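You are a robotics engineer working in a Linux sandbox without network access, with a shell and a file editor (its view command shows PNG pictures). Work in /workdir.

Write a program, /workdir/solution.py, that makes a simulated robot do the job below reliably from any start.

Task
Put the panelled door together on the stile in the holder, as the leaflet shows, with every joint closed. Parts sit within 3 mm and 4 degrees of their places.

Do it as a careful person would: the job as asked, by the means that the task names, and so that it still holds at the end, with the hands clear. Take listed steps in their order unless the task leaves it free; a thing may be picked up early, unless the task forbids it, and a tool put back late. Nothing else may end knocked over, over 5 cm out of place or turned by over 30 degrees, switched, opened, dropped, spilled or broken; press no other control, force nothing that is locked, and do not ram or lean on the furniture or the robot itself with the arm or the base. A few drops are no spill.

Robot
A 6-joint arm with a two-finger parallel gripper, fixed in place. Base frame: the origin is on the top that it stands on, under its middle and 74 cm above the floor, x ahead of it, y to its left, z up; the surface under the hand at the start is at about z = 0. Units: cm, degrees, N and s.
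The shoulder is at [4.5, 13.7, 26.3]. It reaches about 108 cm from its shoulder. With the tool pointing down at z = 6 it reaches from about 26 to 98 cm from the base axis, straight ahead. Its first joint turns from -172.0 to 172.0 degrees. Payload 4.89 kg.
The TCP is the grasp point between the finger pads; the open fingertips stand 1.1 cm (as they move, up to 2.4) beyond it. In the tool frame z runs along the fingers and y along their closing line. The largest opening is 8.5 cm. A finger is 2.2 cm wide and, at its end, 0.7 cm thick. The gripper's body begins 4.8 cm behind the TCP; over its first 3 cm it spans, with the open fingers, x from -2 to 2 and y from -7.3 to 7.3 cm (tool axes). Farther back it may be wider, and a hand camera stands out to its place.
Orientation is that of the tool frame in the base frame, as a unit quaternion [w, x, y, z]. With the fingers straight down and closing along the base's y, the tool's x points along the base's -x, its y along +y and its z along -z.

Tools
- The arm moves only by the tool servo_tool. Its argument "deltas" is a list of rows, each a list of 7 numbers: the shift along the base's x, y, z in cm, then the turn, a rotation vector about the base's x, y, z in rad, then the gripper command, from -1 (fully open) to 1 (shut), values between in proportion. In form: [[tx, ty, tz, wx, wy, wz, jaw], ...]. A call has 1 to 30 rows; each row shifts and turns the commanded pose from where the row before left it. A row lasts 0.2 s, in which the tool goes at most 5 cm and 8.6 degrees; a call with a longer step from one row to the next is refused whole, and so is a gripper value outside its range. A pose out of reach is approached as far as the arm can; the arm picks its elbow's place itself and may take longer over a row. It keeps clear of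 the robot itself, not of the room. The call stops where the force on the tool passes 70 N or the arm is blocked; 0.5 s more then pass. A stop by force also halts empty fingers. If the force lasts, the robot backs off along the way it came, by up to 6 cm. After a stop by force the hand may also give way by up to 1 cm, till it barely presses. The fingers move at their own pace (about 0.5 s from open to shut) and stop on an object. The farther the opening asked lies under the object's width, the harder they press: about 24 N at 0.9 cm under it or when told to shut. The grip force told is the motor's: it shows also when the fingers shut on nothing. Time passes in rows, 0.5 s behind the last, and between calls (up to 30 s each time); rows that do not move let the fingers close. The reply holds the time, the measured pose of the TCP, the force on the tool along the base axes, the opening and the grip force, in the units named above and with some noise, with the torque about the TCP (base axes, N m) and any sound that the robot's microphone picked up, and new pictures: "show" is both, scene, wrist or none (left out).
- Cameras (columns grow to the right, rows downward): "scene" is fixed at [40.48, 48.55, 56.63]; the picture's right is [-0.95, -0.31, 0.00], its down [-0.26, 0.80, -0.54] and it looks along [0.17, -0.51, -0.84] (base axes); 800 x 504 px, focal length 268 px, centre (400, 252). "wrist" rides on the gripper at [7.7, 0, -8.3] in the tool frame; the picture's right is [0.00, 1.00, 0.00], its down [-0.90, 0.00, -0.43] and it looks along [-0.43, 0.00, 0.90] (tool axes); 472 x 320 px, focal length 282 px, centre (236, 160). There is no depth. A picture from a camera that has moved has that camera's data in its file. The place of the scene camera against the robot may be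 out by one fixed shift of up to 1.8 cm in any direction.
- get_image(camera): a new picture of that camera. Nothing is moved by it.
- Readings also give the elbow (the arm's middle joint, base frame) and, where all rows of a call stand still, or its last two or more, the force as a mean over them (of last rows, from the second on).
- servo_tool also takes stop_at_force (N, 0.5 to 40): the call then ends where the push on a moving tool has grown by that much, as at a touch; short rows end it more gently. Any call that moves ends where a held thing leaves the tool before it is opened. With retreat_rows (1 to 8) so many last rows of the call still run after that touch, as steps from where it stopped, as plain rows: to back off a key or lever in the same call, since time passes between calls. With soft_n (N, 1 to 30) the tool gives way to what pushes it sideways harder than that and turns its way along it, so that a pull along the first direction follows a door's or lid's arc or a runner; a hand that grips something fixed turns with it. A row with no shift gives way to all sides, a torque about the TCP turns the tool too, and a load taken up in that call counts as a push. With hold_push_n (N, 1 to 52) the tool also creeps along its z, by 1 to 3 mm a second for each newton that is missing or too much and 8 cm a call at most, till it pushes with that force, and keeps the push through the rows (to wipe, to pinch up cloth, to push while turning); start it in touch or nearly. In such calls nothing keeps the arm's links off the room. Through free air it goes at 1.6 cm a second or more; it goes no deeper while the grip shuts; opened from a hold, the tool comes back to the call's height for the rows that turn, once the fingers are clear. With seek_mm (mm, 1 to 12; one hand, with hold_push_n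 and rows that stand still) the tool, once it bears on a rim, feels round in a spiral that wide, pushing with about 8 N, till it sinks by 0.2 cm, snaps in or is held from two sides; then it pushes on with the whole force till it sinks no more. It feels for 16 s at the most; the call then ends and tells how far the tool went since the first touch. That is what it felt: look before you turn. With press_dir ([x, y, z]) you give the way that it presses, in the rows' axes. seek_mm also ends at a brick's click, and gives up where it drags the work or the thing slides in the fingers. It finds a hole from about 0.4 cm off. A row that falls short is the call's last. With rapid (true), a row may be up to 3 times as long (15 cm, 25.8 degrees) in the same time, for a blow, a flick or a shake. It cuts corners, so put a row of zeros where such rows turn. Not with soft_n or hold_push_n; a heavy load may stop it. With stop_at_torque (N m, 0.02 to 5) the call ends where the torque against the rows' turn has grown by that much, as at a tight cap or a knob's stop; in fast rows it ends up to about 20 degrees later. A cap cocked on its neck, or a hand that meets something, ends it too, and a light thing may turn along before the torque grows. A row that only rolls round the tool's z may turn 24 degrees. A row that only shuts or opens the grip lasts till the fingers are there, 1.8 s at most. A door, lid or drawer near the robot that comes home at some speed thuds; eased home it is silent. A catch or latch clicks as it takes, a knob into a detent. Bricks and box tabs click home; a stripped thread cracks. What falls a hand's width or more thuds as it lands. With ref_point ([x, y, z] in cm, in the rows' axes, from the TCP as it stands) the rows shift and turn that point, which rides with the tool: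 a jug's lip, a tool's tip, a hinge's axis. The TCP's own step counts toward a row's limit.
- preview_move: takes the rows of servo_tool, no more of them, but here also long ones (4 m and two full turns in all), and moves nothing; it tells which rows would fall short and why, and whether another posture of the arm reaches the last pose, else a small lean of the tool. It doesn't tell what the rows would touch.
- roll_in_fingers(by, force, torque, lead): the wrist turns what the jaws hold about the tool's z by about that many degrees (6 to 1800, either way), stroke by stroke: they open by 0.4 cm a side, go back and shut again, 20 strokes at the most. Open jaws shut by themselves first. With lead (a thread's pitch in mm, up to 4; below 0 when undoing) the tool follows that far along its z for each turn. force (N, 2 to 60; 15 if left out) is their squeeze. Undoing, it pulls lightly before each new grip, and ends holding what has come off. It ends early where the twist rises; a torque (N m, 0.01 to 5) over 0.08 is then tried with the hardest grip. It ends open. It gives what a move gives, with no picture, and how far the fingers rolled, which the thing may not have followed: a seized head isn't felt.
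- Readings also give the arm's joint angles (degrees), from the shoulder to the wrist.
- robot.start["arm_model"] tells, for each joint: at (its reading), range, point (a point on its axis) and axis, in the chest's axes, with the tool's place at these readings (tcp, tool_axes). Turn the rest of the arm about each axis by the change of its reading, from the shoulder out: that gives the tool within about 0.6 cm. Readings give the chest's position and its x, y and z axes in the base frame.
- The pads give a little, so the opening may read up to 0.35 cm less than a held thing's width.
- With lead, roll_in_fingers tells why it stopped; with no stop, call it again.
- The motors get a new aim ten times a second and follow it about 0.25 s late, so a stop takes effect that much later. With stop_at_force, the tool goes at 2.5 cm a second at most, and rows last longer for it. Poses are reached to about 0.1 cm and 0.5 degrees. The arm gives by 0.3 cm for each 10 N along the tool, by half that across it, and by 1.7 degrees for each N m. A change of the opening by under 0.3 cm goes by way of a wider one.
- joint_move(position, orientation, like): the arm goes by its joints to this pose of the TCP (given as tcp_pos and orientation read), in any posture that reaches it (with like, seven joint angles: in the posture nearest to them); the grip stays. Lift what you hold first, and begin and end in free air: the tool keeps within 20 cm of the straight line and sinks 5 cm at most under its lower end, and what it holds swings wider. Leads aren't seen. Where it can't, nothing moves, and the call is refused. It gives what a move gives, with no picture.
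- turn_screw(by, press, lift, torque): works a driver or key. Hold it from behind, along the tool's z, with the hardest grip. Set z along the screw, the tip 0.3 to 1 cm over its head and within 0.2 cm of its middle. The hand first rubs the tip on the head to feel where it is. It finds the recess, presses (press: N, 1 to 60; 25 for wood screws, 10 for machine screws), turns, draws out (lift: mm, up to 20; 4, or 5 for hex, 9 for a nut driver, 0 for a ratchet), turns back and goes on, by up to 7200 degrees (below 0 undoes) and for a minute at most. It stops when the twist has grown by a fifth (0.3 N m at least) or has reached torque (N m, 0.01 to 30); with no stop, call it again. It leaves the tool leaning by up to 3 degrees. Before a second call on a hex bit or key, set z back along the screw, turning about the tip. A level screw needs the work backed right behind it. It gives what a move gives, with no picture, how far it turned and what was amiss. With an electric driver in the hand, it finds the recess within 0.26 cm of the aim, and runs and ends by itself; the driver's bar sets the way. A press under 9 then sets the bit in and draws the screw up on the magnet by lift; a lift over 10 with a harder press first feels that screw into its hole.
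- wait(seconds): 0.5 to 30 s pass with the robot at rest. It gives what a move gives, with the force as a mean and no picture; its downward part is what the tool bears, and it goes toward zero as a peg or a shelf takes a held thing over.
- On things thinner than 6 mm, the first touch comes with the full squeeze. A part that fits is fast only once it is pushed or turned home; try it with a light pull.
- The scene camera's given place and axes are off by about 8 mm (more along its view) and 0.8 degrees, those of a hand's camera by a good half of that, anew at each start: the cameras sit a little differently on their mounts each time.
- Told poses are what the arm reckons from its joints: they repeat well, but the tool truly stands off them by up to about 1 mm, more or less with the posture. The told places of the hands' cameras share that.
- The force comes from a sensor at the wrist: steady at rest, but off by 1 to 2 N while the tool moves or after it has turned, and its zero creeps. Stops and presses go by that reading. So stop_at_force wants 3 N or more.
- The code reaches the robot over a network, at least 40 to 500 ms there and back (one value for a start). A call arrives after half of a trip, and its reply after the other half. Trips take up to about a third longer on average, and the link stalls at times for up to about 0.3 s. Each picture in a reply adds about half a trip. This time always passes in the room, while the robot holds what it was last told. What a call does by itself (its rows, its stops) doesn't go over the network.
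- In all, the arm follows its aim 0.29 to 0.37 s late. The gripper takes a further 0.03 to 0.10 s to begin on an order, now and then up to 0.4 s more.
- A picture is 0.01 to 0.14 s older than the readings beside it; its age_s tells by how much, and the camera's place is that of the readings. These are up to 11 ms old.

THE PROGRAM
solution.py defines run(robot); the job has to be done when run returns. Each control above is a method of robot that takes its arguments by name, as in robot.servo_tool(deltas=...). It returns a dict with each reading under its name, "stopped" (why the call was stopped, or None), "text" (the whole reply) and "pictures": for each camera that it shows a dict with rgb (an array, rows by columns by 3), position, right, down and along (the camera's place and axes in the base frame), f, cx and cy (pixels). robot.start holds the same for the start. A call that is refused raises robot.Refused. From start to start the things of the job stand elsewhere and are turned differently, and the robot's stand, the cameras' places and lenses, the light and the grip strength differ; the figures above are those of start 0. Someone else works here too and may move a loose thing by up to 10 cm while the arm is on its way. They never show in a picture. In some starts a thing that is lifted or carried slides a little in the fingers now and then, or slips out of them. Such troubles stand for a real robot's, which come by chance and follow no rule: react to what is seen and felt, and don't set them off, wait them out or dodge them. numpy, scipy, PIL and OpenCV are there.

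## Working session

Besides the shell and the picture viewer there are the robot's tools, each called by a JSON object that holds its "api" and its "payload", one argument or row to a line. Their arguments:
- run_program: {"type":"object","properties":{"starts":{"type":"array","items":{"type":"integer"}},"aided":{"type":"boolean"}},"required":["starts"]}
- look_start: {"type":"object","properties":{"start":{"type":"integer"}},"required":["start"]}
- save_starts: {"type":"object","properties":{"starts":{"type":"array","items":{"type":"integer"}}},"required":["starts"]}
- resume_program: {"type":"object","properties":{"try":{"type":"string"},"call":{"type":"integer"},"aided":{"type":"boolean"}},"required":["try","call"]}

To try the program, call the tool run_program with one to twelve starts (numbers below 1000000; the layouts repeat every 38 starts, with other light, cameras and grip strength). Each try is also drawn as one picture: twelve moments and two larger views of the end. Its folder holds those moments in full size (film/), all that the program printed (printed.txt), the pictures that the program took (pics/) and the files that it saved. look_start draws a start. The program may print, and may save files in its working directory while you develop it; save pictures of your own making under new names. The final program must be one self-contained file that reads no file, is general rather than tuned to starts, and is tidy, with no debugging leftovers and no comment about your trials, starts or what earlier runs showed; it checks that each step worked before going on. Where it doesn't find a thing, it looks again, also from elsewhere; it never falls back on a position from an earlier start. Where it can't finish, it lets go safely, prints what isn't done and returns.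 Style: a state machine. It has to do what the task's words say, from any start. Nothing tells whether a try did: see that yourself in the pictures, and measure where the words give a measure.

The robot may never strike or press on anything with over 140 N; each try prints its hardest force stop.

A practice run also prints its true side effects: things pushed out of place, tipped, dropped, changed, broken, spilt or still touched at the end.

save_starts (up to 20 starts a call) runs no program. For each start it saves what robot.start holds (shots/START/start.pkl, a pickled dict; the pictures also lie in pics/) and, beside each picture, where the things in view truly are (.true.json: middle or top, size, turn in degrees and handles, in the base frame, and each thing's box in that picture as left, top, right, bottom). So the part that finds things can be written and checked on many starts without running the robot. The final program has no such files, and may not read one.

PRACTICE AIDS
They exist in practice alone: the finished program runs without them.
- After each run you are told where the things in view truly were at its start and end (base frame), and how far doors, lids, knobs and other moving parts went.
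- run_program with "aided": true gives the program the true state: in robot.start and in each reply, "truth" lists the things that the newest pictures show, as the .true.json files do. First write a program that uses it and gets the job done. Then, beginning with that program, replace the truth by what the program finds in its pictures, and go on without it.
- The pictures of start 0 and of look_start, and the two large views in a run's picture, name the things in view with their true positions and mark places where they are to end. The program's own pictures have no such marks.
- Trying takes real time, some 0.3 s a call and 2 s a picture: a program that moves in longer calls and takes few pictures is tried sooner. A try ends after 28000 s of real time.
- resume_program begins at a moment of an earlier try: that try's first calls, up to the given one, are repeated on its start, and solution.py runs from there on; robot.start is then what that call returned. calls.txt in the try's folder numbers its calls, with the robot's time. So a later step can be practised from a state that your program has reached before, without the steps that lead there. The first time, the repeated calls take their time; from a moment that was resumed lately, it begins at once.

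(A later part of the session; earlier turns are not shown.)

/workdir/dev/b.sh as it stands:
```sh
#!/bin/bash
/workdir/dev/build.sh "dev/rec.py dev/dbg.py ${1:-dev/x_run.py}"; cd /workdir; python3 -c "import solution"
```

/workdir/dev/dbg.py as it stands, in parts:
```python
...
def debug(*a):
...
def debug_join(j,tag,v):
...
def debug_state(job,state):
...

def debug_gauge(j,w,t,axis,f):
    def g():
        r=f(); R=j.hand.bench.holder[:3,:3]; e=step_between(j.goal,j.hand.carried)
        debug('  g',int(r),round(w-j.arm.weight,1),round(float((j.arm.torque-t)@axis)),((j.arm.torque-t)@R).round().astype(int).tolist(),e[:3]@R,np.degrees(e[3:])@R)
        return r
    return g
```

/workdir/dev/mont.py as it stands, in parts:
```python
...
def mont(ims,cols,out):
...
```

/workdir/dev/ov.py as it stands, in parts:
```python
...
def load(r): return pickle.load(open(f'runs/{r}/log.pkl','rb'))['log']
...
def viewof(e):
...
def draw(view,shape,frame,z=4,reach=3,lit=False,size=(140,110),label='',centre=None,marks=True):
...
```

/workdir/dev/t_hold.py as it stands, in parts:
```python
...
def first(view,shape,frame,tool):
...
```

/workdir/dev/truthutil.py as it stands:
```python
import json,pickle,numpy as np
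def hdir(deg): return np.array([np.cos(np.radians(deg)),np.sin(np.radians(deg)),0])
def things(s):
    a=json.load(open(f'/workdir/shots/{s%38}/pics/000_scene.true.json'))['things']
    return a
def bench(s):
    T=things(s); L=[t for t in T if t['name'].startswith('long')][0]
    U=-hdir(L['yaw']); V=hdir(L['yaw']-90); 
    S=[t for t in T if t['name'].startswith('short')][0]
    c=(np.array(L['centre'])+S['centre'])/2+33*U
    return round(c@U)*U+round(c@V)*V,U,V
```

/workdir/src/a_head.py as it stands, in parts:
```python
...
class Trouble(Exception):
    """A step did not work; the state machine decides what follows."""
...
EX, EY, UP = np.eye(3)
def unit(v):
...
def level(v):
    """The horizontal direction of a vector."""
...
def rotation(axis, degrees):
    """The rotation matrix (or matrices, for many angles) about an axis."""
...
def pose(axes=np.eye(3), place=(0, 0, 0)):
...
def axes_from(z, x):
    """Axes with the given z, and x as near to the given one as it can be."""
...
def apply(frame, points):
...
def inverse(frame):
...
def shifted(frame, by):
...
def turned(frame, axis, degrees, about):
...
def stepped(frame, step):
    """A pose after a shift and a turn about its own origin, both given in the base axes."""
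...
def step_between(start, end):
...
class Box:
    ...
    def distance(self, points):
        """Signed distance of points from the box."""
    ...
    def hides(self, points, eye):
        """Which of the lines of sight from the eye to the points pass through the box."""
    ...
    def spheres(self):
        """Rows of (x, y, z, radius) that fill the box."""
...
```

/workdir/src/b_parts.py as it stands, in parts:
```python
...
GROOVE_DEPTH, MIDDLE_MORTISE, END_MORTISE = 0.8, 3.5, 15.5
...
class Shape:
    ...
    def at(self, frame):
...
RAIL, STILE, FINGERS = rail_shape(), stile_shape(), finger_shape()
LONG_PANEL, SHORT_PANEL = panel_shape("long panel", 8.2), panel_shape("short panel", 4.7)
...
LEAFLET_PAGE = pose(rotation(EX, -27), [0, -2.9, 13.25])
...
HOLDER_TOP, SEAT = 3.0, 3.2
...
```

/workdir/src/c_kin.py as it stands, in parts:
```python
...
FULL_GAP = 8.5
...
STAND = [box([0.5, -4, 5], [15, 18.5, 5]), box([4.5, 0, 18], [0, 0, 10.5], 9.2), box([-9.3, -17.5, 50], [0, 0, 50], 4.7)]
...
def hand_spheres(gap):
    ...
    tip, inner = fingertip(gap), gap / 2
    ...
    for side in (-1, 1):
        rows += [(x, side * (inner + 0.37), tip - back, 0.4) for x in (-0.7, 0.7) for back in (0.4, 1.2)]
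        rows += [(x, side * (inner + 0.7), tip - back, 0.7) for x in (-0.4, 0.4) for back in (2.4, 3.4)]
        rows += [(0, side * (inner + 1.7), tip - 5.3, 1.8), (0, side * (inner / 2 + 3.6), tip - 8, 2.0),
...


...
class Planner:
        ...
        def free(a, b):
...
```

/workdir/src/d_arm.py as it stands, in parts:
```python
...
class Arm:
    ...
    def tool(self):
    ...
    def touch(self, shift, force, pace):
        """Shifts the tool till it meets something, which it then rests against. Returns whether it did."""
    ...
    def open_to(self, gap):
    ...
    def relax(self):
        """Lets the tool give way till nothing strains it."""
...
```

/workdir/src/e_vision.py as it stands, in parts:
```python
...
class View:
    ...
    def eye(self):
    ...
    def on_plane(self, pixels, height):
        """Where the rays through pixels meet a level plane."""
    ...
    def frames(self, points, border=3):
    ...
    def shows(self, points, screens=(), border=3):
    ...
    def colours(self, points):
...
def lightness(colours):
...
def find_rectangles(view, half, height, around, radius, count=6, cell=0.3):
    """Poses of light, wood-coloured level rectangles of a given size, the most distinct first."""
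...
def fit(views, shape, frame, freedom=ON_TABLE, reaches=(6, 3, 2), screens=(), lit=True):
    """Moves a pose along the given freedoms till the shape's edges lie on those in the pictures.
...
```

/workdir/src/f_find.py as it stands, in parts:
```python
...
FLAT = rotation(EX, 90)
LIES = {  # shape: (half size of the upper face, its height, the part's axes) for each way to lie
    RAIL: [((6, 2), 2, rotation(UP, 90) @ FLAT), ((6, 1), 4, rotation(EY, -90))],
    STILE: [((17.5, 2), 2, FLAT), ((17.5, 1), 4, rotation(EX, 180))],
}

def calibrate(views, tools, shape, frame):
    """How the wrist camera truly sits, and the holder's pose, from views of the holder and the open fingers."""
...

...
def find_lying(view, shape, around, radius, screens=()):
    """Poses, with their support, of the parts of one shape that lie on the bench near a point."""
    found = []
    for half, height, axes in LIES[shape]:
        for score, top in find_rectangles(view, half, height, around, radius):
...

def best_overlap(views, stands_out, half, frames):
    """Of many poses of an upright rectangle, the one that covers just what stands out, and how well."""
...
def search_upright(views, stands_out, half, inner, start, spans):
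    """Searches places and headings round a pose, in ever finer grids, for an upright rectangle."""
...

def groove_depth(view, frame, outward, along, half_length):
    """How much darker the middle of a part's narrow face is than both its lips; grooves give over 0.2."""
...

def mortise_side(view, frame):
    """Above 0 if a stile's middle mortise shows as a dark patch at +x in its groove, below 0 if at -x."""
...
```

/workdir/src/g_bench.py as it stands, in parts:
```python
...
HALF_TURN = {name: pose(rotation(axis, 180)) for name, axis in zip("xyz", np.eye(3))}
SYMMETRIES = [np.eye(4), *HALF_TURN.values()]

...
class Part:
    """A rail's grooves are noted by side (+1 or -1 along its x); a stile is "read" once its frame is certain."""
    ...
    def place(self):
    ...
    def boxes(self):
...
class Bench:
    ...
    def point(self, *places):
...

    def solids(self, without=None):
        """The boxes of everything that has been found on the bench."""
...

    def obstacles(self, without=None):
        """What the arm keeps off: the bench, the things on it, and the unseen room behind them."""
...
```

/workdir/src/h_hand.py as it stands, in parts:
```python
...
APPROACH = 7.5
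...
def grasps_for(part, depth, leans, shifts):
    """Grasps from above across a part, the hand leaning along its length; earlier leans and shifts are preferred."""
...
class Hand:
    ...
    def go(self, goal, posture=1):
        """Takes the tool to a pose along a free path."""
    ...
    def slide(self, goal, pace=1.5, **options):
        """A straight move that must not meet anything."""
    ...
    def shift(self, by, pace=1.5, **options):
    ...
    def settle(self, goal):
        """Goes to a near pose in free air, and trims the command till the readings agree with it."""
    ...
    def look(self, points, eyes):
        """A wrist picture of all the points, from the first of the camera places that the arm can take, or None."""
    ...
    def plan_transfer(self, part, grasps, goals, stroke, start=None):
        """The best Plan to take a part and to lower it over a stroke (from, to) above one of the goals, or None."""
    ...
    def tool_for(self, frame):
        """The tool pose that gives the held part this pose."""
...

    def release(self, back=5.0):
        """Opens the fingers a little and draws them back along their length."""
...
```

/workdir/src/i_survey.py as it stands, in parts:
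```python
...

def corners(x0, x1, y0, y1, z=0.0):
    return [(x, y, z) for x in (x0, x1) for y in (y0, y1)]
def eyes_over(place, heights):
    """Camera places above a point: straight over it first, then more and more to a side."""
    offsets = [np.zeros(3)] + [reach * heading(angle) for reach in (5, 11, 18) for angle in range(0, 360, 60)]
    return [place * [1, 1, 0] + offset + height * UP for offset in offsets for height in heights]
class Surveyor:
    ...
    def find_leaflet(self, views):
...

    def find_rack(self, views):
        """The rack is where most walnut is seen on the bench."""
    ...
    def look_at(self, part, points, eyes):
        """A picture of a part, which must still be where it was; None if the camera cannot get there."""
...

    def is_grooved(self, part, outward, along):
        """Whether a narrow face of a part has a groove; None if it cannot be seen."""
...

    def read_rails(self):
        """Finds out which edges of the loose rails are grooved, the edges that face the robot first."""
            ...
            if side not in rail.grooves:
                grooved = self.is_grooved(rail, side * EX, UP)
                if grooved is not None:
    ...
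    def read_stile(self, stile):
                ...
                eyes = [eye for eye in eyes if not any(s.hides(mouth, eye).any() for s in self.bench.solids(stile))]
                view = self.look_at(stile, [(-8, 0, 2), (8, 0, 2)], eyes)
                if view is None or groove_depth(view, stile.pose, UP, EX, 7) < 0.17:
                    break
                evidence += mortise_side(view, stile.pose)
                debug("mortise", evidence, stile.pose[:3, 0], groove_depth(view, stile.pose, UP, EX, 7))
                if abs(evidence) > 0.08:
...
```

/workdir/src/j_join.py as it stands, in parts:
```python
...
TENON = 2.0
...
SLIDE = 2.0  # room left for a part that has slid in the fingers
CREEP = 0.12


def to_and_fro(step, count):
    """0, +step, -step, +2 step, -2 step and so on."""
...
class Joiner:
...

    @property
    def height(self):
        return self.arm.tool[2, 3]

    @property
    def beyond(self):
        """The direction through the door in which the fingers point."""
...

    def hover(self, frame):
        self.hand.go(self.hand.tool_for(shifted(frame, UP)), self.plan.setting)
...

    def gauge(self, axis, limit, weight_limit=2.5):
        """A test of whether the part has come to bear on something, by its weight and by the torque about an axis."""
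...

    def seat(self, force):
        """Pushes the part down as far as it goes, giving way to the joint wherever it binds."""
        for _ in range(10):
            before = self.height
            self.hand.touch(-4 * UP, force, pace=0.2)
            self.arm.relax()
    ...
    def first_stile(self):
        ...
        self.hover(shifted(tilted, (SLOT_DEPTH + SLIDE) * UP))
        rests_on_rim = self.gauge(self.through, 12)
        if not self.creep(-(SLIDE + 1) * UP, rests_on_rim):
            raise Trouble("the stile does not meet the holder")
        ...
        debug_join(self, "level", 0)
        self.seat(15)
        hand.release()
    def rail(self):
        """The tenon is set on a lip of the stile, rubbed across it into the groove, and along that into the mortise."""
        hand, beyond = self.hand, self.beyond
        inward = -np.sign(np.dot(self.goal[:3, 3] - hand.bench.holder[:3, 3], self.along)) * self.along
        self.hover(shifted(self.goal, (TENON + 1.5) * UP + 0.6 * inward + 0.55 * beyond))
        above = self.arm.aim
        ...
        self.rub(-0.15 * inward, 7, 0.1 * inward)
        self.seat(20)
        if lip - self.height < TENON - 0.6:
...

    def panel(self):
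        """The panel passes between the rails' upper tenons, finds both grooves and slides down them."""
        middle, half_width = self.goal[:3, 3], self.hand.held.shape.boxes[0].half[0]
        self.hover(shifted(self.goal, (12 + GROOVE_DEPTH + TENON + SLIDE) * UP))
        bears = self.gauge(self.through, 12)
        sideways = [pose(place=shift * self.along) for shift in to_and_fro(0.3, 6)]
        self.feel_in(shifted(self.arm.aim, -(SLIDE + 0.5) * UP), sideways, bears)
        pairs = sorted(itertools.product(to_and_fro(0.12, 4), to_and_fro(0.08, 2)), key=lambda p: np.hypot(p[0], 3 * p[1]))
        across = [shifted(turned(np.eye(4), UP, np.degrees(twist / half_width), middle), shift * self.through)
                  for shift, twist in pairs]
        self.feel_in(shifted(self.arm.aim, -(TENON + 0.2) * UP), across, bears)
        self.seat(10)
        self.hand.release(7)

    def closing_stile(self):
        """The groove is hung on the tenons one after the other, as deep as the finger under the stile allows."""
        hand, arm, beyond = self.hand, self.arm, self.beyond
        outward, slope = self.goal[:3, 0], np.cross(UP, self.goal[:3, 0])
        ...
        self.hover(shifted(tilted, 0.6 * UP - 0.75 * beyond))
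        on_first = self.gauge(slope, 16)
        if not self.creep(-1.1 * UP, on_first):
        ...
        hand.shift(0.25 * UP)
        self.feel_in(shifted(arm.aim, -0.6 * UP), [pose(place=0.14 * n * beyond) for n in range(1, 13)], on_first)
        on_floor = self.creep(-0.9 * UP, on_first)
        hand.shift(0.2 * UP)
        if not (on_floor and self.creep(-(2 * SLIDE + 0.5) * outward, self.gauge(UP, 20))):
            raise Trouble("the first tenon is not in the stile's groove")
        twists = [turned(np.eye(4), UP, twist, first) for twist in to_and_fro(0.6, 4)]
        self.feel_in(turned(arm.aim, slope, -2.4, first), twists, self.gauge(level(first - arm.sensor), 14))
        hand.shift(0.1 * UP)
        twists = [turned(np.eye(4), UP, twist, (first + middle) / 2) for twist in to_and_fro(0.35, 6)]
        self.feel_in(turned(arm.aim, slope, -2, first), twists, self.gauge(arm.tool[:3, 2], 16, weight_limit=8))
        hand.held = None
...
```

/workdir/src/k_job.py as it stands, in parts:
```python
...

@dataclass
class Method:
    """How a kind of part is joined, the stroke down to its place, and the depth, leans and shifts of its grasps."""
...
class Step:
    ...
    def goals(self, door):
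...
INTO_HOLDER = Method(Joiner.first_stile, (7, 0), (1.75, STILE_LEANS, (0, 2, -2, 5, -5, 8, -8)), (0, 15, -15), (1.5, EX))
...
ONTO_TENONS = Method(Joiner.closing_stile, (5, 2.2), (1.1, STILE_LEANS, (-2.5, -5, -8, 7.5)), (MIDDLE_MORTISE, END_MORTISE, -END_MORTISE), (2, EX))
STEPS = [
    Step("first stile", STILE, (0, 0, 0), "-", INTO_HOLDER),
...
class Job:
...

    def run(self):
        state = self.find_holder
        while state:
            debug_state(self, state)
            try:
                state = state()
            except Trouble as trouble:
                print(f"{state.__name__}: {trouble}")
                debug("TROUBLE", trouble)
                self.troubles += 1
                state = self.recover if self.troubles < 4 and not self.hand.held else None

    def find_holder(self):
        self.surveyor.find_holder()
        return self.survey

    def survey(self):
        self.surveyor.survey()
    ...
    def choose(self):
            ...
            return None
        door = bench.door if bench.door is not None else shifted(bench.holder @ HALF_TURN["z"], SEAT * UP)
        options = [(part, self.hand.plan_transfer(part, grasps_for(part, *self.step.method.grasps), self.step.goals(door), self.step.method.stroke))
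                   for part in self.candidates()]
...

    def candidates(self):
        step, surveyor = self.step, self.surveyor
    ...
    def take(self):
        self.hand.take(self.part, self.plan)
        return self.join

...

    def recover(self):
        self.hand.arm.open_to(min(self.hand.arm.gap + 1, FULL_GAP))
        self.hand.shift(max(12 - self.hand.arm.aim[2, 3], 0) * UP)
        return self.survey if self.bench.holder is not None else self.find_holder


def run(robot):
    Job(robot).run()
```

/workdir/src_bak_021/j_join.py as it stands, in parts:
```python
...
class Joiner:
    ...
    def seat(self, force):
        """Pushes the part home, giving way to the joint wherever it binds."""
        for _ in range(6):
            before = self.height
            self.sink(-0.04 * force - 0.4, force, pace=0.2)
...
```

View /workdir/view/a.png

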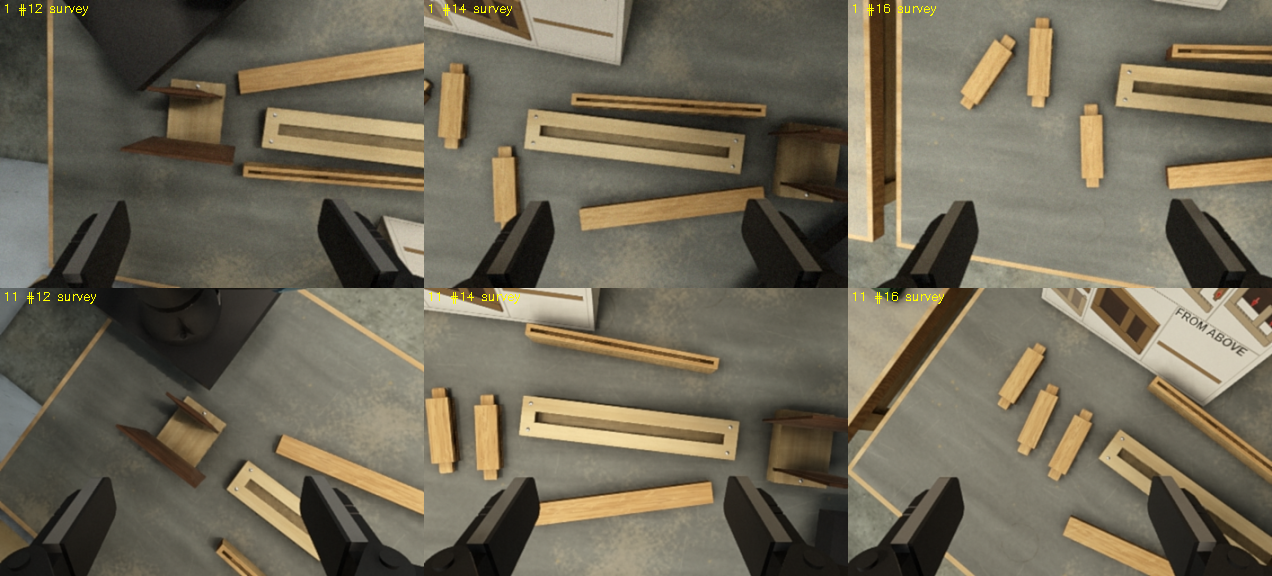

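```bash
cd /workdir && python3 - <<'EOF'
p='/workdir/src/j_join.py'; s=open(p).read()
a=s.index('    def gauge'); b=s.index('    def rub')
s=s[:a]+'''    def gauge(self, axis, torque, force):
        """A function that gives the upward force and the torque about an axis, as shares of these limits."""
        return lambda: np.array([self.arm.force[2] / force, np.dot(self.arm.torque, axis) / torque])

    def small_steps(self, *ends):
        """Tool poses from here through the ends, between which no point of the part moves far."""
        way, points = [self.arm.aim], self.hand.held.shape.at(self.hand.hold)[0].spheres()[:, :3]
        for start, end in zip([self.arm.aim, *ends], ends):
            count = 1 + int(np.linalg.norm(apply(end, points) - apply(start, points), axis=1).max() / CREEP)
            way += [stepped(start, step_between(start, end) * (n + 1) / count) for n in range(count)]
        return way

    def advance(self, way, gauge):
        """Goes through tool poses till the load jumps. Returns the index of that pose, or 0 if the way was free."""
        loads = []
        for index, step in enumerate(way):
            self.hand.slide(step, rest=3)
            loads.append(gauge())
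            force, torque = loads[-1] - np.mean(loads[-6:-2] or loads[:1], axis=0)
            debug_gauge(self, index, force, torque)
            if force > 1 or abs(torque) > 1:
                return index
        return 0

    def creep(self, shift, gauge):
        """Shifts the part till it bears on something, and goes one step back. Returns whether it met something."""
        way = self.small_steps(shifted(self.arm.aim, shift))
        index = self.advance(way, gauge)
        self.hand.slide(way[index - 1])
        debug_join(self, "crept", index)
        return index > 0

    def feel_in(self, ends, offsets, gauge):
        """Moves the part on; wherever it bears on something, it backs off and tries the offsets in turn."""
        way, tried = self.small_steps(*ends), 0
        while tried < len(offsets):
            steps = [offsets[tried] @ step for step in way]
            index = self.advance(steps, gauge)
            if not index:
                debug_join(self, "felt in", tried)
                return
            got_further = tried > 0 and index > BACK_OFF + 2
            back = max(index - BACK_OFF, 0) if got_further or not tried else 0
            self.hand.slide(steps[back], rest=1)
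            way, tried = way[back:], 0 if got_further else tried + 1
        raise Trouble(f"the {self.hand.held.shape.name} does not find its way in")

'''+s[b:]
s=s.replace("CREEP = 0.12\n","CREEP, BACK_OFF = 0.12, 4\n")
s=s.replace('''    def seat(self, force):''','''    def seat(self):''').replace("self.hand.touch(-4 * UP, force, pace=0.2)","self.hand.touch(-4 * UP, 9, pace=0.2)").replace("self.seat(15)","self.seat()").replace("self.seat(20)","self.seat()").replace("self.seat(10)","self.seat()").replace("for _ in range(10):\n            before = self.height","for _ in range(6):\n            before = self.height")
s=s.replace('''        rests_on_rim = self.gauge(self.through, 12)
        if not self.creep(-(SLIDE + 1) * UP, rests_on_rim):''','''        if not self.creep(-(SLIDE + 1) * UP, self.gauge(self.through, 7, 1.8)):''')
a=s.index('    def panel'); b=s.index('    def closing_stile')
s=s[:a]+'''    def panel(self):
        """The panel passes between the rails' upper tenons and finds their grooves, one corner after the other."""
        hand, arm, outward = self.hand, self.arm, self.outward
        width, slope = 2 * hand.held.shape.boxes[0].half[0], np.cross(UP, outward)
        self.hover(shifted(self.goal, (12 + GROOVE_DEPTH + TENON + SLIDE) * UP))
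        gauge = self.gauge(slope, 25, 1.6)
        self.feel_in([shifted(arm.aim, -(SLIDE + 0.5) * UP)], [pose(place=x * outward) for x in to_and_fro(0.25, 7)], gauge)
        inner_corner = self.goal[:3, 3] - width / 2 * outward + 7.5 * UP
        tilted = shifted(turned(arm.aim, slope, np.degrees(0.75 / width), inner_corner), 0.15 * outward)
        upright = shifted(arm.aim, -(TENON + 0.75) * UP)
        twists = [turned(np.eye(4), UP, np.degrees(y / width), inner_corner) for y in to_and_fro(0.13, 5) + to_and_fro(0.09, 3)]
        self.feel_in([tilted, shifted(tilted, -(TENON + 0.1) * UP)], twists, gauge)
        hand.slide(upright, pace=0.1)
        self.seat()
        hand.release(7)

'''+s[b:]
s=s.replace('''    def hover(self, frame):''','''    @property
    def outward(self):
        """The direction along the door that leads from its middle to the goal."""
        return np.copysign(1, np.dot(self.goal[:3, 3] - self.hand.bench.holder[:3, 3], self.along)) * self.along

    def hover(self, frame):''')
s=s.replace('''        hand, beyond = self.hand, self.beyond
        inward = -np.sign(np.dot(self.goal[:3, 3] - hand.bench.holder[:3, 3], self.along)) * self.along
''','''        hand, beyond, inward = self.hand, self.beyond, -self.outward
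''')
s=s.replace("self.gauge(slope, 16)","self.gauge(np.cross(UP, first - arm.sensor) / np.linalg.norm(first - arm.sensor), 20, 4)")
s=s.replace("self.feel_in(shifted(arm.aim, -0.6 * UP),","self.feel_in([shifted(arm.aim, -0.65 * UP)],").replace("self.gauge(UP, 20)","self.gauge(UP, 18, 4)")
s=s.replace("self.feel_in(turned(arm.aim, slope, -2.4, first), twists, self.gauge(level(first - arm.sensor), 14))","self.feel_in([turned(arm.aim, slope, -2.4, first)], twists, self.gauge(level(first - arm.sensor), 14, 4))")
s=s.replace("self.feel_in(turned(arm.aim, slope, -2, first), twists, self.gauge(arm.tool[:3, 2], 16, weight_limit=8))","self.feel_in([turned(arm.aim, slope, -2, first)], twists, self.gauge(arm.tool[:3, 2], 14, 8))")
s=s.replace("np.cross(UP, first - arm.sensor) / np.linalg.norm(first - arm.sensor)","unit(np.cross(UP, first - arm.sensor))")
s=s.replace("        hand.shift(0.2 * UP)\n        if not (on_floor","        hand.shift(0.15 * UP)\n        if not (on_floor")
open(p,'w').write(s)

p='/workdir/src/d_arm.py'; s=open(p).read()
s=s.replace('''    @property
    def weight(self):
        return -self.force[2]

''','')
open(p,'w').write(s)
p='/workdir/src/c_kin.py'; s=open(p).read()
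s=s.replace("tip - back, 0.4) for x in (-0.7, 0.7) for back in (0.4, 1.2)]","tip - 0.4, 0.4) for x in (-0.7, 0.7)]").replace("for back in (2.4, 3.4)]","for back in (1.4, 2.4, 3.4)]")
open(p,'w').write(s)
p='/workdir/src/f_find.py'; s=open(p).read()
a=s.index('def groove_depth'); b=s.index('def mortise_side')
s=s[:a]+'''def shows_groove(view, frame, outward, along, screens):
    """Whether a part's narrow face is banded by a groove; None if too little of it is in view."""
    across, offsets = np.cross(outward, along), np.r_[-0.65, np.linspace(-0.3, 0.3, 7), 0.65]
    line = 2 * outward + np.outer(np.linspace(-5, 5, 25), along)
    line = line[view.shows(apply(frame, line - 0.8 * across), screens) & view.shows(apply(frame, line + 0.8 * across), screens)]
    if len(line) < 10:
        return None
    light = np.array([np.median(lightness(view.colours(apply(frame, line + offset * across)))) for offset in offsets])
    debug("groove", frame[:3, 3], len(line), np.ptp(light - np.interp(offsets, offsets[[0, -1]], light[[0, -1]])))
    return bool(np.ptp(light - np.interp(offsets, offsets[[0, -1]], light[[0, -1]])) > 0.25)


'''+s[b:]
open(p,'w').write(s)

p='/workdir/src/i_survey.py'; s=open(p).read()
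s=s.replace("for reach in (5, 11, 18) for angle","for reach in (5, 11, 18, 28) for angle")
s=s.replace('''def corners(''','''PATCHES = [(0, -8), (30, 4), (0, 13), (-30, 4), (44, 18), (44, -8), (14, 26), (-22, 26), (-20, -22), (-44, -14), (-44, 16)]


def corners(''')
a=s.index('    def survey'); b=s.index('    def find_rack')
s=s[:a]+'''    def find_leaflet(self):
        """Looks along the back of the bench for the leaflet, which the arm has to keep off."""
        bench = self.bench
        spans = [((8, 4, 3), (4, 3, 10)), ((4, 4, 4), (0.7, 0.6, 1.5))]
        for x in (22, -22, 0, 40, -40):
            points = bench.point(*corners(x - 24, x + 24, -32, -24), *corners(x - 24, x + 24, -32, -24, 27))
            view = self.hand.look(points, eyes_over(bench.point([0.6 * x, 12, 0])[0], (48, 55)))
            if view:
                behind = bench.holder @ pose(rotation(UP, 180), [x, -24, 0])
                frame, score = search_upright([view], is_paper, [21, 0, 14.85], LEAFLET_PAGE, behind, spans)
                debug("leaflet", frame[:3, 3], score)
                if score > 0.4:
                    bench.leaflet = frame
                    return

    def survey(self):
        """Looks over the bench patch by patch, till all loose parts are found."""
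        bench, views = self.bench, []
        before, bench.loose, bench.surveyed = bench.loose, [], False
        bench.loose = [part for part in before if part.shape not in LIES]
        for count, (x, y) in enumerate(PATCHES, 1):
            view = self.hand.look(bench.point(*corners(x - 26, x + 26, y - 14, y + 14)),
                                  eyes_over(bench.point([x * 0.8, max(y, 0), 0])[0], (50, 55)))
            if view:
                views.append(view)
                self.note_parts(view, before)
            if count >= 4 and not any(bench.missing(shape) for shape in LIES):
                break
        debug("parts", *[(part.shape.name, part.place.round(1).tolist()) for part in bench.loose])
        if bench.rack is None:
            self.find_rack(views)
        bench.surveyed = True

    def note_parts(self, view, before):
        """Adds the lying parts that a picture shows; one that has not moved keeps what was read of it."""
        bench = self.bench
        for shape in (STILE, RAIL):
            found = find_lying(view, shape, view.on_plane(view.centre, 0), 42, bench.solids()) if bench.missing(shape) else []
            for _, frame in sorted(found, key=lambda item: -item[0]):
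                frame = shifted(frame, bench.holder[2, 3] * UP)
                core = apply(frame, shape.boxes[0].spheres()[:, :3])
                if bench.carries(core) and all(solid.distance(core).min() > 0.2 for solid in bench.solids()):
                    same = [part for part in before if part.shape is shape and part.boxes[0].distance(core).max() < -0.5]
                    bench.loose.append(same[0] if same else Part(shape, frame))

'''+s[b:]
a=s.index('    def is_grooved'); b=s.index('    def read_rails')
s=s[:a]+'''    def is_grooved(self, rail, side):
        """Whether an edge of a rail has a groove; None if it cannot be seen."""
        normal, length, screens = side * rail.pose[:3, 0], rail.pose[:3, 2], self.bench.solids(rail)
        if normal[2] < -0.5:
            return None
        points = np.array([2.05 * side * EX + z * UP for z in np.linspace(-4.5, 4.5, 7)])
        low = apply(rail.pose, points) - 0.8 * UP * rail.lies_flat
        for slopes in np.radians([(45, 38), (30, 52)]) * rail.lies_flat:
            eyes = [rail.place + distance * (np.sin(slope) * normal + np.cos(slope) * UP) + aside * length
                    for slope in slopes for aside in (0, 8, -8) for distance in (21, 17, 26)]
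            eyes = [eye for eye in eyes if not any(solid.hides(low, eye).sum() > 2 for solid in screens)]
            view = self.look_at(rail, points * [1, 1, 1.7], eyes)
            grooved = view and shows_groove(view, rail.pose, side * EX, UP, screens)
            if grooved is not None:
                return grooved
        return None

'''+s[b:]
s=s.replace("self.is_grooved(rail, side * EX, UP)","self.is_grooved(rail, side)")
s=s.replace("if view is None or groove_depth(view, stile.pose, UP, EX, 7) < 0.17:","if not (view and shows_groove(view, stile.pose, UP, EX, self.bench.solids(stile))):").replace(", groove_depth(view, stile.pose, UP, EX, 7))",")")
s=s.replace("[(-8, 0, 2), (8, 0, 2)], eyes)","[(x, 0, 2) for x in range(-8, 9, 2)], eyes)")
open(p,'w').write(s)

p='/workdir/src/g_bench.py'; s=open(p).read()
s=s.replace('''    def solids(''','''    def carries(self, points, margin=0.0):
        """Whether all the points are over the bench top."""
        return bool((np.abs(apply(inverse(self.holder), points)[:, :2]) < np.array(BENCH_TOP) - margin).all())

    def missing(self, shape):
        """Whether a part of this shape has yet to be found."""
        return sum(part.shape is shape for part in [*self.loose, *self.fitted.values()]) < KIT[shape]

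    def solids(''').replace("SYMMETRIES = [np.eye(4), *HALF_TURN.values()]","KIT = {STILE: 2, RAIL: 3, LONG_PANEL: 1, SHORT_PANEL: 1}\nBENCH_TOP = (65, 40)")
s=s.replace("if bench.carries(core)","if bench.carries([frame[:3, 3]])")
open(p,'w').write(s)
p='/workdir/src/i_survey.py'; s=open(p).read()
s=s.replace("if bench.carries(core)","if bench.carries([frame[:3, 3]], 1.5)").replace('''        before, bench.loose, bench.surveyed = bench.loose, [], False
''','''        before, bench.surveyed = bench.loose, False
''')
open(p,'w').write(s)

p='/workdir/src/k_job.py'; s=open(p).read()
s=s.replace('''        self.surveyor.find_holder()
''','''        self.surveyor.find_holder()
        self.surveyor.find_leaflet()
''')
open(p,'w').write(s)
p='/workdir/dev/dbg.py'; s=open(p).read()
s=s[:s.index('def debug_gauge')]+'''def debug_gauge(j,i,f,t):
    R=j.hand.bench.holder[:3,:3]; e=step_between(j.goal,j.hand.carried)
    debug('  g',int(f>1 or abs(t)>1),i,round(f,1),round(t,1),e[:3]@R,np.degrees(e[3:])@R)
'''
open(p,'w').write(s)
EOF
cat > dev/s.sh <<'EOF'
#!/bin/bash
# short summary
for d in /workdir/runs/$1_start*; do echo "--- $(basename $d) $(grep -o 'g=[0-9.]*/[1-9][0-9]\.[0-9]' $d/trace.txt | head -1)"; grep -E 'TROUBLE|EVENT|== (take|lay|tip|scoop|rescue)|felt in|\] press|g probe' $d/debug.txt | sed -E 's/ off .*true/ t/; s/(== take [a-z ]*[a-z]) .*/\1/; s/end rail by the/e/; s/^\[[0-9]+\] +(felt|press|g probe)/\1/; s/felt in ([0-9]+) .*/f\1/; s/press [-0-9.]+ ([-0-9.]+) .*/p\1/; s/g probe ([-0-9.]+) .*/w/; s/== take //' | tr '\n' ' ' | cut -c1-${2:-900}; echo; done
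EOF
chmod +x dev/s.sh; dev/b.sh
```

```text
(no output)
```

{"api": "run_program", "payload": {
  "starts": [1,9,11,0],
  "aided": true
}}

```text
start 1: the program ran to its end; ended at 1383 s after 695 calls; force stops 0; side effects: none; picture: runs/031_start1/film.png
truly, at the start (base frame, cm): door stile middle [33.1, 7.2, 1.0], turned -121.0 degrees; end rail middle [55.5, 29.7, 1.0], turned -127.0 degrees; end rail middle [79.1, 36.8, 1.0], turned -167.0 degrees; twin-grooved rail middle [73.8, 27.6, 1.0], turned -133.0 degrees; long walnut panel middle [27.2, -21.6, 8.6], turned -135.0 degrees; short walnut panel middle [20.9, -15.2, 8.6], turned -135.0 degrees; door stile middle [48.8, -4.0, 2.0], turned -132.0 degrees; leaflet middle [82.9, 4.5, 13.3], turned -139.0 degrees
truly, at the end (base frame, cm): door stile middle [47.4, 4.9, 19.2], turned -135.0 degrees; end rail middle [36.5, -6.0, 11.2], turned 45.0 degrees; end rail middle [58.4, 15.9, 11.2], turned -135.0 degrees; twin-grooved rail middle [45.0, 2.4, 11.2], turned 45.0 degrees; long walnut panel middle [51.7, 9.2, 11.2], turned -135.0 degrees; short walnut panel middle [40.8, -1.8, 11.2], turned 45.0 degrees; door stile middle [47.4, 4.9, 3.2], turned -135.0 degrees; leaflet middle [82.9, 4.5, 13.3], turned -139.0 degrees

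start 9: the program ran to its end; ended at 1159 s after 579 calls; force stops 0; side effects: none; picture: runs/031_start9/film.png
truly, at the start (base frame, cm): door stile middle [39.5, 15.1, 1.0], turned -116.0 degrees; end rail middle [70.1, 31.5, 1.0], turned -114.0 degrees; end rail middle [77.0, 50.6, 1.0], turned -113.0 degrees; twin-grooved rail middle [78.8, 35.4, 1.0], turned -137.0 degrees; long walnut panel middle [34.3, -14.5, 8.6], turned -135.0 degrees; short walnut panel middle [27.9, -8.1, 8.6], turned -135.0 degrees; door stile middle [49.7, -7.7, 2.0], turned -126.0 degrees
truly, at the end (base frame, cm): door stile middle [54.5, 12.0, 19.2], turned -135.0 degrees; end rail middle [43.6, 1.1, 11.2], turned 45.0 degrees; end rail middle [65.5, 23.0, 11.2], turned -135.0 degrees; twin-grooved rail middle [52.1, 9.6, 11.2], turned -135.0 degrees; long walnut panel middle [58.8, 16.3, 11.2], turned -135.0 degrees; short walnut panel middle [47.9, 5.4, 11.2], turned -135.0 degrees; door stile middle [54.5, 12.0, 3.2], turned -135.0 degrees; leaflet middle [90.7, 15.3, 13.3], turned -126.0 degrees

start 11: the program ran to its end; ended at 298 s after 124 calls; force stops 0; side effects: none; picture: runs/031_start11/film.png
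truly, at the start (base frame, cm): door stile middle [10.6, 47.1, 1.0], turned -76.0 degrees; end rail middle [20.2, 73.3, 1.0], turned -81.0 degrees; end rail middle [25.9, 90.7, 1.0], turned -86.0 degrees; twin-grooved rail middle [20.4, 82.1, 1.0], turned -78.0 degrees; long walnut panel middle [29.5, 14.0, 8.6], turned -90.0 degrees; short walnut panel middle [20.5, 14.0, 8.6], turned -90.0 degrees; door stile middle [39.4, 50.0, 2.0], turned 87.0 degrees
truly, at the end (base frame, cm): door stile middle [10.6, 47.1, 1.0], turned -76.0 degrees; end rail middle [20.2, 73.3, 1.0], turned -81.0 degrees; end rail middle [25.9, 90.7, 1.0], turned -86.0 degrees; twin-grooved rail middle [20.4, 82.1, 1.0], turned -78.0 degrees; long walnut panel middle [29.5, 14.0, 8.6], turned -90.0 degrees; short walnut panel middle [20.5, 14.0, 8.6], turned -90.0 degrees; door stile middle [39.4, 50.0, 2.0], turned 87.0 degrees
choose: no plan for the first stile
choose: no plan for the first stile
choose: no plan for the first stile
choose: no plan for the first stile

start 0: the program ran to its end; ended at 1248 s after 584 calls; force stops 0; side effects: none; picture: runs/031_start0/film.png
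truly, at the start (base frame, cm): door stile middle [36.9, 22.9, 1.0], turned -151.0 degrees; end rail middle [63.3, 32.8, 1.0], turned -138.0 degrees; end rail middle [71.7, 47.9, 1.0], turned -160.0 degrees; twin-grooved rail middle [69.6, 37.1, 1.0], turned -136.0 degrees; long walnut panel middle [27.2, -14.5, 8.6], turned -135.0 degrees; short walnut panel middle [20.9, -8.1, 8.6], turned -135.0 degrees; door stile middle [47.4, 12.0, 3.2], turned -135.0 degrees; leaflet middle [79.5, 10.1, 13.3], turned -126.0 degrees
truly, at the end (base frame, cm): door stile middle [47.4, 12.0, 19.2], turned -135.0 degrees; end rail middle [36.5, 1.0, 11.2], turned 45.0 degrees; end rail middle [58.4, 23.0, 11.2], turned -135.0 degrees; twin-grooved rail middle [45.0, 9.5, 11.2], turned 45.0 degrees; long walnut panel middle [51.7, 16.3, 11.2], turned -135.0 degrees; short walnut panel middle [40.8, 5.4, 11.2], turned 45.0 degrees; door stile middle [47.4, 12.0, 3.2], turned -135.0 degrees; leaflet middle [79.5, 10.1, 13.3], turned -126.0 degrees
```

```bash
cd /workdir && dev/s.sh 031; grep -h leaflet runs/031*/debug.txt
```

```text
--- 031_start0 g=4.0/24.1
[38] middle rail p0.01 [84] e short panel p0.02 [132] e long panel p0.0 [183] long panel f0 f7 p0.06 [314] short panel f0 f6 p0.05 [453] closing stile f5 f0 f0 p0.0 p0.02 p-0.01 

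--- 031_start1 g=2.0/37.8
[28] first stile p-0.01 p0.02 p-0.01 [107] middle rail p-0.02 [159] e short panel p-0.02 [204] e long panel p-0.01 [256] long panel f0 f6 p0.04 [404] short panel f0 f5 p0.04 [543] closing stile f4 f0 f0 p1.2 w p-0.01 p-0.0 p-0.04 

--- 031_start11 
[42] TROUBLE no plan for the first stile [68] TROUBLE no plan for the first stile [96] TROUBLE no plan for the first stile [124] TROUBLE no plan for the first stile 

--- 031_start9 g=2.0/22.9
[28] first stile p-0.0 p-0.0 p-0.01 [106] middle rail p-0.01 [150] e short panel p-0.0 [193] e long panel p-0.02 [246] long panel f0 f1 p0.02 [340] short panel f0 f0 p0.04 [430] closing stile f5 f0 f0 p0.01 p-0.03 p-0.02 

[12] leaflet [79.88,9.79,-0.07] 0.95
[12] leaflet [83.41,3.96,-0.08] 0.89
[12] leaflet [54.02,77.01,-0.16] 0.83
[12] leaflet [91.92,14.53,-0.03] 0.71
```

```bash
cd /workdir && cp -r src src_bak_031; grep -E 'parts|mortise|groove|look at' runs/031_start11/debug.txt | head -12 | cut -c1-200; python3 -c "
import cv2
i=cv2.imread('runs/031_start0/film.png'); cv2.imwrite('view/a.png',i[600:,:640])"; grep ' g 1' runs/031_start1/debug.txt | sed -n 2,20p
```

```text
[34] parts ('rail', [20.3, 73.3, 0.8]) ('rail', [20.6, 82.0, 0.8]) ('rail', [26.0, 90.7, 0.8]) ('stile', [10.8, 47.2, 0.8])
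[40] look at stile 0.75 [0.29,0.3,0,0,0,-0.1]
[40] groove [11.07,47.49,0.84] 25 0.75
[40] mortise 0.17 [0.23,-0.97,-0.0]
[42] look at stile 1.0 [-0.35,-0.27,0,0,0,0.11]
[66] parts ('long panel', [29.7, 14.0, 8.4]) ('short panel', [20.6, 14.0, 8.4]) ('rail', [20.3, 73.3, 0.8]) ('rail', [20.6, 82.0, 0.8]) ('rail', [26.0, 90.7, 0.8]) ('stile', [10.7, 47.2, 0.8])
[68] look at stile 1.0 [0.05,-0.14,0,0,0,-0.01]
[93] parts ('long panel', [29.7, 14.0, 8.4]) ('short panel', [20.6, 14.0, 8.4]) ('rail', [20.3, 73.3, 0.8]) ('rail', [20.6, 82.0, 0.8]) ('rail', [26.0, 90.7, 0.8]) ('stile', [10.8, 47.1, 0.8])
[96] look at stile 1.0 [0.02,0,0,0,0,0.0]
[121] parts ('long panel', [29.7, 14.0, 8.4]) ('short panel', [20.6, 14.0, 8.4]) ('rail', [20.3, 73.3, 0.8]) ('rail', [20.6, 82.0, 0.8]) ('rail', [26.0, 90.7, 0.8]) ('stile', [10.8, 47.1, 0.8])
[124] look at stile 1.0 [-0.01,0.01,0,0,0,0.0]
[311]   g 1 17 2.4 -0.3 [0.43,-0.03,13.09] [-0.5,2.05,-0.14]
[317]   g 1 4 2.9 -0.2 [0.52,-0.04,13.12] [-0.5,2.05,0.32]
[323]   g 1 4 2.5 -0.3 [0.5,-0.1,13.11] [-0.5,2.05,-0.55]
[334]   g 1 9 1.3 0.1 [0.41,0.13,12.42] [-0.56,2.82,1.2]
[340]   g 1 4 2.1 0.1 [0.4,-0.06,12.41] [-0.45,2.78,0.22]
[346]   g 1 4 1.3 0.5 [0.43,0.06,12.41] [-0.45,2.78,0.68]
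[352]   g 1 4 2.1 0.0 [0.41,-0.13,12.41] [-0.41,2.88,-0.29]
[358]   g 1 4 1.2 0.6 [0.4,0.07,12.4] [-0.41,2.88,1.09]
[364]   g 1 4 2.2 0.2 [0.42,-0.16,12.4] [-0.3,2.84,-0.91]
[370]   g 1 4 2.0 0.2 [0.4,0.15,12.39] [-0.47,3.03,1.35]
[462]   g 1 19 1.9 0.3 [-0.69,-0.03,13.14] [-0.04,-4.32,0.22]
[468]   g 1 4 2.5 0.4 [-0.65,-0.14,13.15] [-0.04,-4.32,0.73]
[480]   g 1 10 2.4 0.1 [-0.65,0.06,12.4] [-0.07,-4.68,-0.87]
[486]   g 1 4 2.2 0.0 [-0.66,0.02,12.43] [-0.02,-4.58,0.01]
[492]   g 1 4 2.2 0.2 [-0.67,-0.11,12.43] [-0.02,-4.58,0.47]
[498]   g 1 4 2.5 0.2 [-0.65,0.03,12.43] [-0.02,-4.58,-0.87]
[504]   g 1 4 2.4 0.2 [-0.67,-0.14,12.42] [0.18,-4.67,1.5]
[509]   g 1 3 1.4 0.0 [-0.68,0.11,12.44] [-0.02,-4.58,-1.74]
[563]   g 1 4 0.2 -1.3 [-2.25,0.8,3.22] [0.35,-4.01,-0.34]
```

View /workdir/view/a.png

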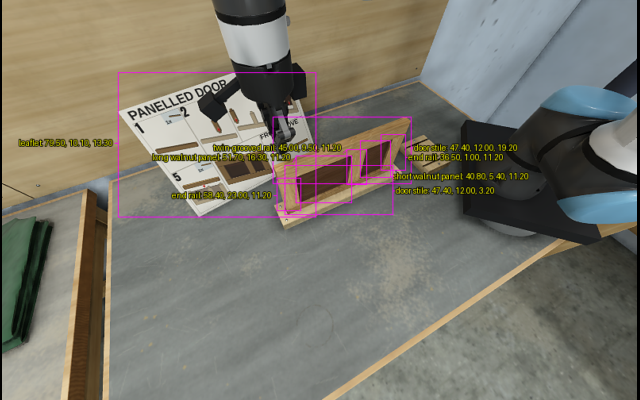

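```bash
cd /workdir && cat > /tmp/t.py <<'EOF'
exec(open('dev/ov.py').read())
ims=[]
for e in load('031_start11'):
    if e['tag'].startswith('survey') and e['n']<36:
        v=viewof(e); c=np.array([39.4,50,4])
        if not v.frames([c])[0]: continue
        for s,top in find_rectangles(v,(17.5,1),4,v.on_plane(v.centre,0),42):
            if np.linalg.norm(top[:2,3]-c[:2])<5:
                f,sup,sd=fit([v],STILE,top@pose(rotation(EX,180),-2*UP)); print(e['n'],round(s,2),top[:2,3].round(1),round(sup,2),sd,f[:2,3].round(1))
                if len(ims)<2: ims.append(draw(v,STILE,f,z=2.5,lit=True,size=(240,160)))
mont(ims,2,'view/a.png')
EOF
python3 /tmp/t.py
```

```text
14 0.66 [38.2 50.2] 0.34 4 [38.3 50.2]
18 0.68 [38.1 50.7] 0.63 3 [38.1 50. ]
30 0.59 [38.4 50.2] 0.61 3 [37.9 50.1]
```

View /workdir/view/a.png

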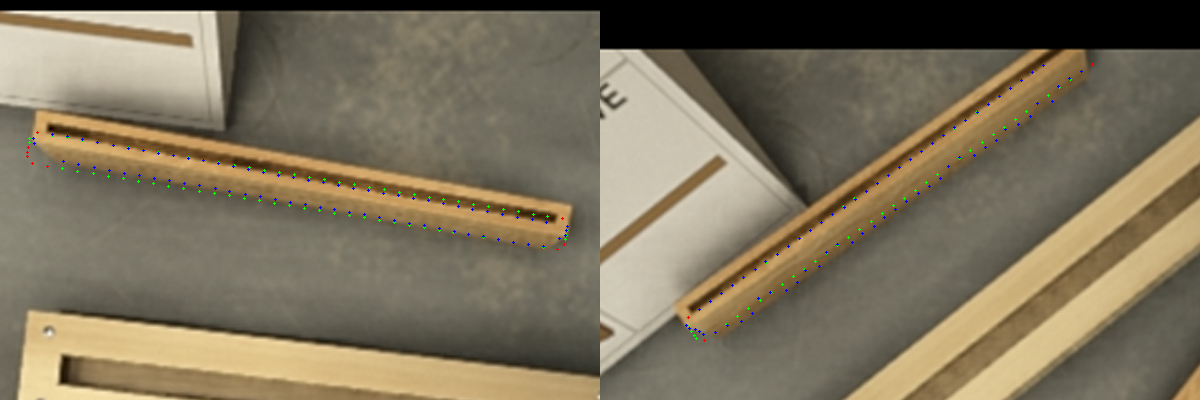

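```bash
cd /workdir && python3 - <<'EOF'
p='/workdir/src/f_find.py'; s=open(p).read()
a=s.index('LIES = {'); b=s.index('def calibrate')
s=s[:a]+'''LIES = {  # shape: (half size of the upper face, its height, the part's possible axes) for each way to lie
    RAIL: [((6, 2), 2, [rotation(UP, 90) @ FLAT]), ((6, 1), 4, [rotation(EY, -90)])],
    STILE: [((17.5, 2), 2, [FLAT]), ((17.5, 1), 4, [np.eye(3), rotation(EX, 180)])],
}


'''+s[b:]
a=s.index('    for half, height, axes in LIES[shape]'); b=s.index('def best_overlap')
s=s[:a]+'''    for half, height, ways in LIES[shape]:
        for score, top in find_rectangles(view, half, height, around, radius):
            if score > 0.42 and all(solid.distance(top[:3, 3] - UP) > 0 for solid in screens):
                asides = (0, 0.7, -0.7, 1.4, -1.4) if half[1] < 2 else (0,)
                guesses = [top @ pose(axes, [0, aside, -height / 2]) for axes in ways for aside in asides]
                fits = [fit([view], shape, guess, reaches=(4, 2, 2), screens=screens) for guess in guesses]
                found += [(support + 0.03 * sides, frame) for frame, support, sides in fits if support > 0.8 and sides >= 4]
    return found


'''+s[b:]
s=s.replace("Poses, with their support, of","Poses, with their merit, of")
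open(p,'w').write(s)

p='/workdir/src/j_join.py'; s=open(p).read()
s=s.replace('''            way, tried = way[back:], 0 if got_further else tried + 1
''','''            way, tried = (steps[back:], 1) if got_further else (way[back:], tried + 1)
''')
s=s.replace('''        twists = [turned(np.eye(4), UP, np.degrees(y / width), inner_corner) for y in to_and_fro(0.13, 5) + to_and_fro(0.09, 3)]
        self.feel_in([tilted, shifted(tilted, -(TENON + 0.1) * UP)], twists, gauge)
''','''        offsets = [pose(place=y * self.through) for y in to_and_fro(0.13, 4)]
        offsets += [turned(np.eye(4), UP, np.degrees(y / width), self.goal[:3, 3]) for y in to_and_fro(0.15, 5)]
        self.feel_in([tilted, shifted(tilted, -(TENON + 0.1) * UP)], offsets, gauge)
''')
s=s.replace("[pose(place=0.14 * n * beyond) for n in range(1, 13)]","[pose(place=0.14 * n * beyond) for n in range(13)]")
open(p,'w').write(s)

p='/workdir/src/h_hand.py'; s=open(p).read()
s=s.replace('''    def release(''','''    def lay(self, frame, posture):
        """Sets the held part down on the bench."""
        self.go(self.tool_for(shifted(frame, APPROACH * UP)), posture)
        self.settle(self.tool_for(shifted(frame, 2.5 * UP)))
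        self.touch(-3 * UP, 5, pace=0.2)
        part = self.release()
        part.pose = frame
        self.bench.loose.append(part)

    def release(''')
open(p,'w').write(s)

p='/workdir/src/k_job.py'; s=open(p).read()
a=s.index('    def run(self)'); b=s.index('    def find_holder')
s=s[:a]+'''    def run(self):
        state = self.find_holder
        while state:
            debug_state(self, state)
            try:
                state = state()
            except Trouble as trouble:
                print(f"{state.__name__}: {trouble}")
                debug("TROUBLE", trouble)
                self.troubles += 1
                state = self.recover if self.troubles < 4 else None

'''+s[b:]
a=s.index('        options = [(part, self.hand.plan_transfer'); b=s.index('    def candidates')
s=s[:a]+'''        parts = self.candidates()
        if not parts:
            raise Trouble(f"the {self.step.name} was not found")
        options = [(part, plan) for part in parts for plan in [self.plan_for(part)] if plan]
        if not options:
            self.part = min(parts, key=lambda part: np.linalg.norm(part.place))
            return self.relay
        self.part, self.plan = min(options, key=lambda option: option[1].cost)
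        return self.take

    def plan_for(self, part, start=None):
        bench, method = self.bench, self.step.method
        door = shifted(bench.holder @ HALF_TURN["z"], SEAT * UP) if bench.door is None else bench.door
        return self.hand.plan_transfer(part, grasps_for(part, *method.grasps), self.step.goals(door), method.stroke, start)

    def relay(self):
        """Moves a part that cannot be taken straight to the door to a spot from which it can."""
        part = self.part
        grasps = grasps_for(part, *ANY_GRASP[part.shape])
        for spot in self.bench.free_spots(part)[:60]:
            plan = self.hand.plan_transfer(part, grasps, [spot], (APPROACH, 0))
            if plan and self.plan_for(part, spot):
                self.origin = part.pose, plan.taking
                self.hand.take(part, plan)
                self.hand.lay(spot, plan.setting)
                return self.choose
        raise Trouble(f"the arm cannot get at the {self.step.name}")

'''+s[b:]
s=s.replace('''        door = bench.door if bench.door is not None else shifted(bench.holder @ HALF_TURN["z"], SEAT * UP)
''','')
s=s.replace('''        self.hand.take(self.part, self.plan)
        return self.join''','''        self.origin = self.part.pose, self.plan.taking
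        self.hand.take(self.part, self.plan)
        return self.join''')
a=s.index('    def recover'); b=s.index('def run(robot)')
s=s[:a]+'''    def recover(self):
        """Frees the hand, puts back what it holds, and looks over the bench again."""
        hand, arm = self.hand, self.hand.arm
        if hand.held:
            arm.relax()
            hand.shift(6 * UP, pace=0.5)
            hand.lay(*self.origin)
        elif arm.jaw > -1:
            arm.open_to(min(arm.gap + 1, FULL_GAP))
            hand.shift(6 * UP)
        return self.survey if self.bench.holder is not None else self.find_holder


'''+s[b:]
s=s.replace("STEPS = [","ANY_GRASP = {RAIL: (1.75, (0, 15, -15, 30, -30, 45), (0, 2, -2, 4.5, -4.5)), STILE: INTO_HOLDER.grasps}\nSTEPS = [")
open(p,'w').write(s)

p='/workdir/src/g_bench.py'; s=open(p).read()
s=s.replace('''    def obstacles(''','''    def free_spots(self, part):
        """Poses in which a part would lie as it does now, but well clear of everything; the handiest first."""
        solids, filling, spots = self.solids(part) + STAND, part.shape.boxes[-1].spheres()[::3, :3], []
        random = np.random.default_rng(0)
        for x, y, turn in random.uniform((-45, -25, 0), (45, 30, 360), (1500, 3)):
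            spot = pose(rotation(UP, turn) @ axes_from(UP, EX) @ upright(part.pose), self.point([x, y, 0])[0])
            spot[2, 3] += np.abs(spot[2, :3]) @ part.shape.boxes[0].half
            points = apply(spot, filling)
            if self.carries(points, 6) and all(solid.distance(points).min() > 7 for solid in solids):
                spots.append(spot)
        return sorted(spots, key=lambda spot: abs(np.linalg.norm(spot[:2, 3]) - 55) // 10)

    def obstacles(''').replace("rotation(UP, turn) @ axes_from(UP, EX) @ upright","rotation(UP, turn) @ upright")
open(p,'w').write(s)
p='/workdir/src/a_head.py'; s=open(p).read()
s=s.replace('''@dataclass
class Box''','''def upright(frame):
    """A pose's axes, turned by the least that makes one of them vertical."""
    index = np.abs(frame[2, :3]).argmax()
    tilt = np.cross(frame[:3, index] * np.sign(frame[2, index]), UP)
    return rotation(tilt + 1e-12 * EX, np.degrees(np.arcsin(np.linalg.norm(tilt)))) @ frame[:3, :3]


@dataclass
class Box''')
open(p,'w').write(s)
EOF
sed -i 's/take|lay|/take|relay|/' dev/s.sh; dev/b.sh
```

```text
(no output)
```

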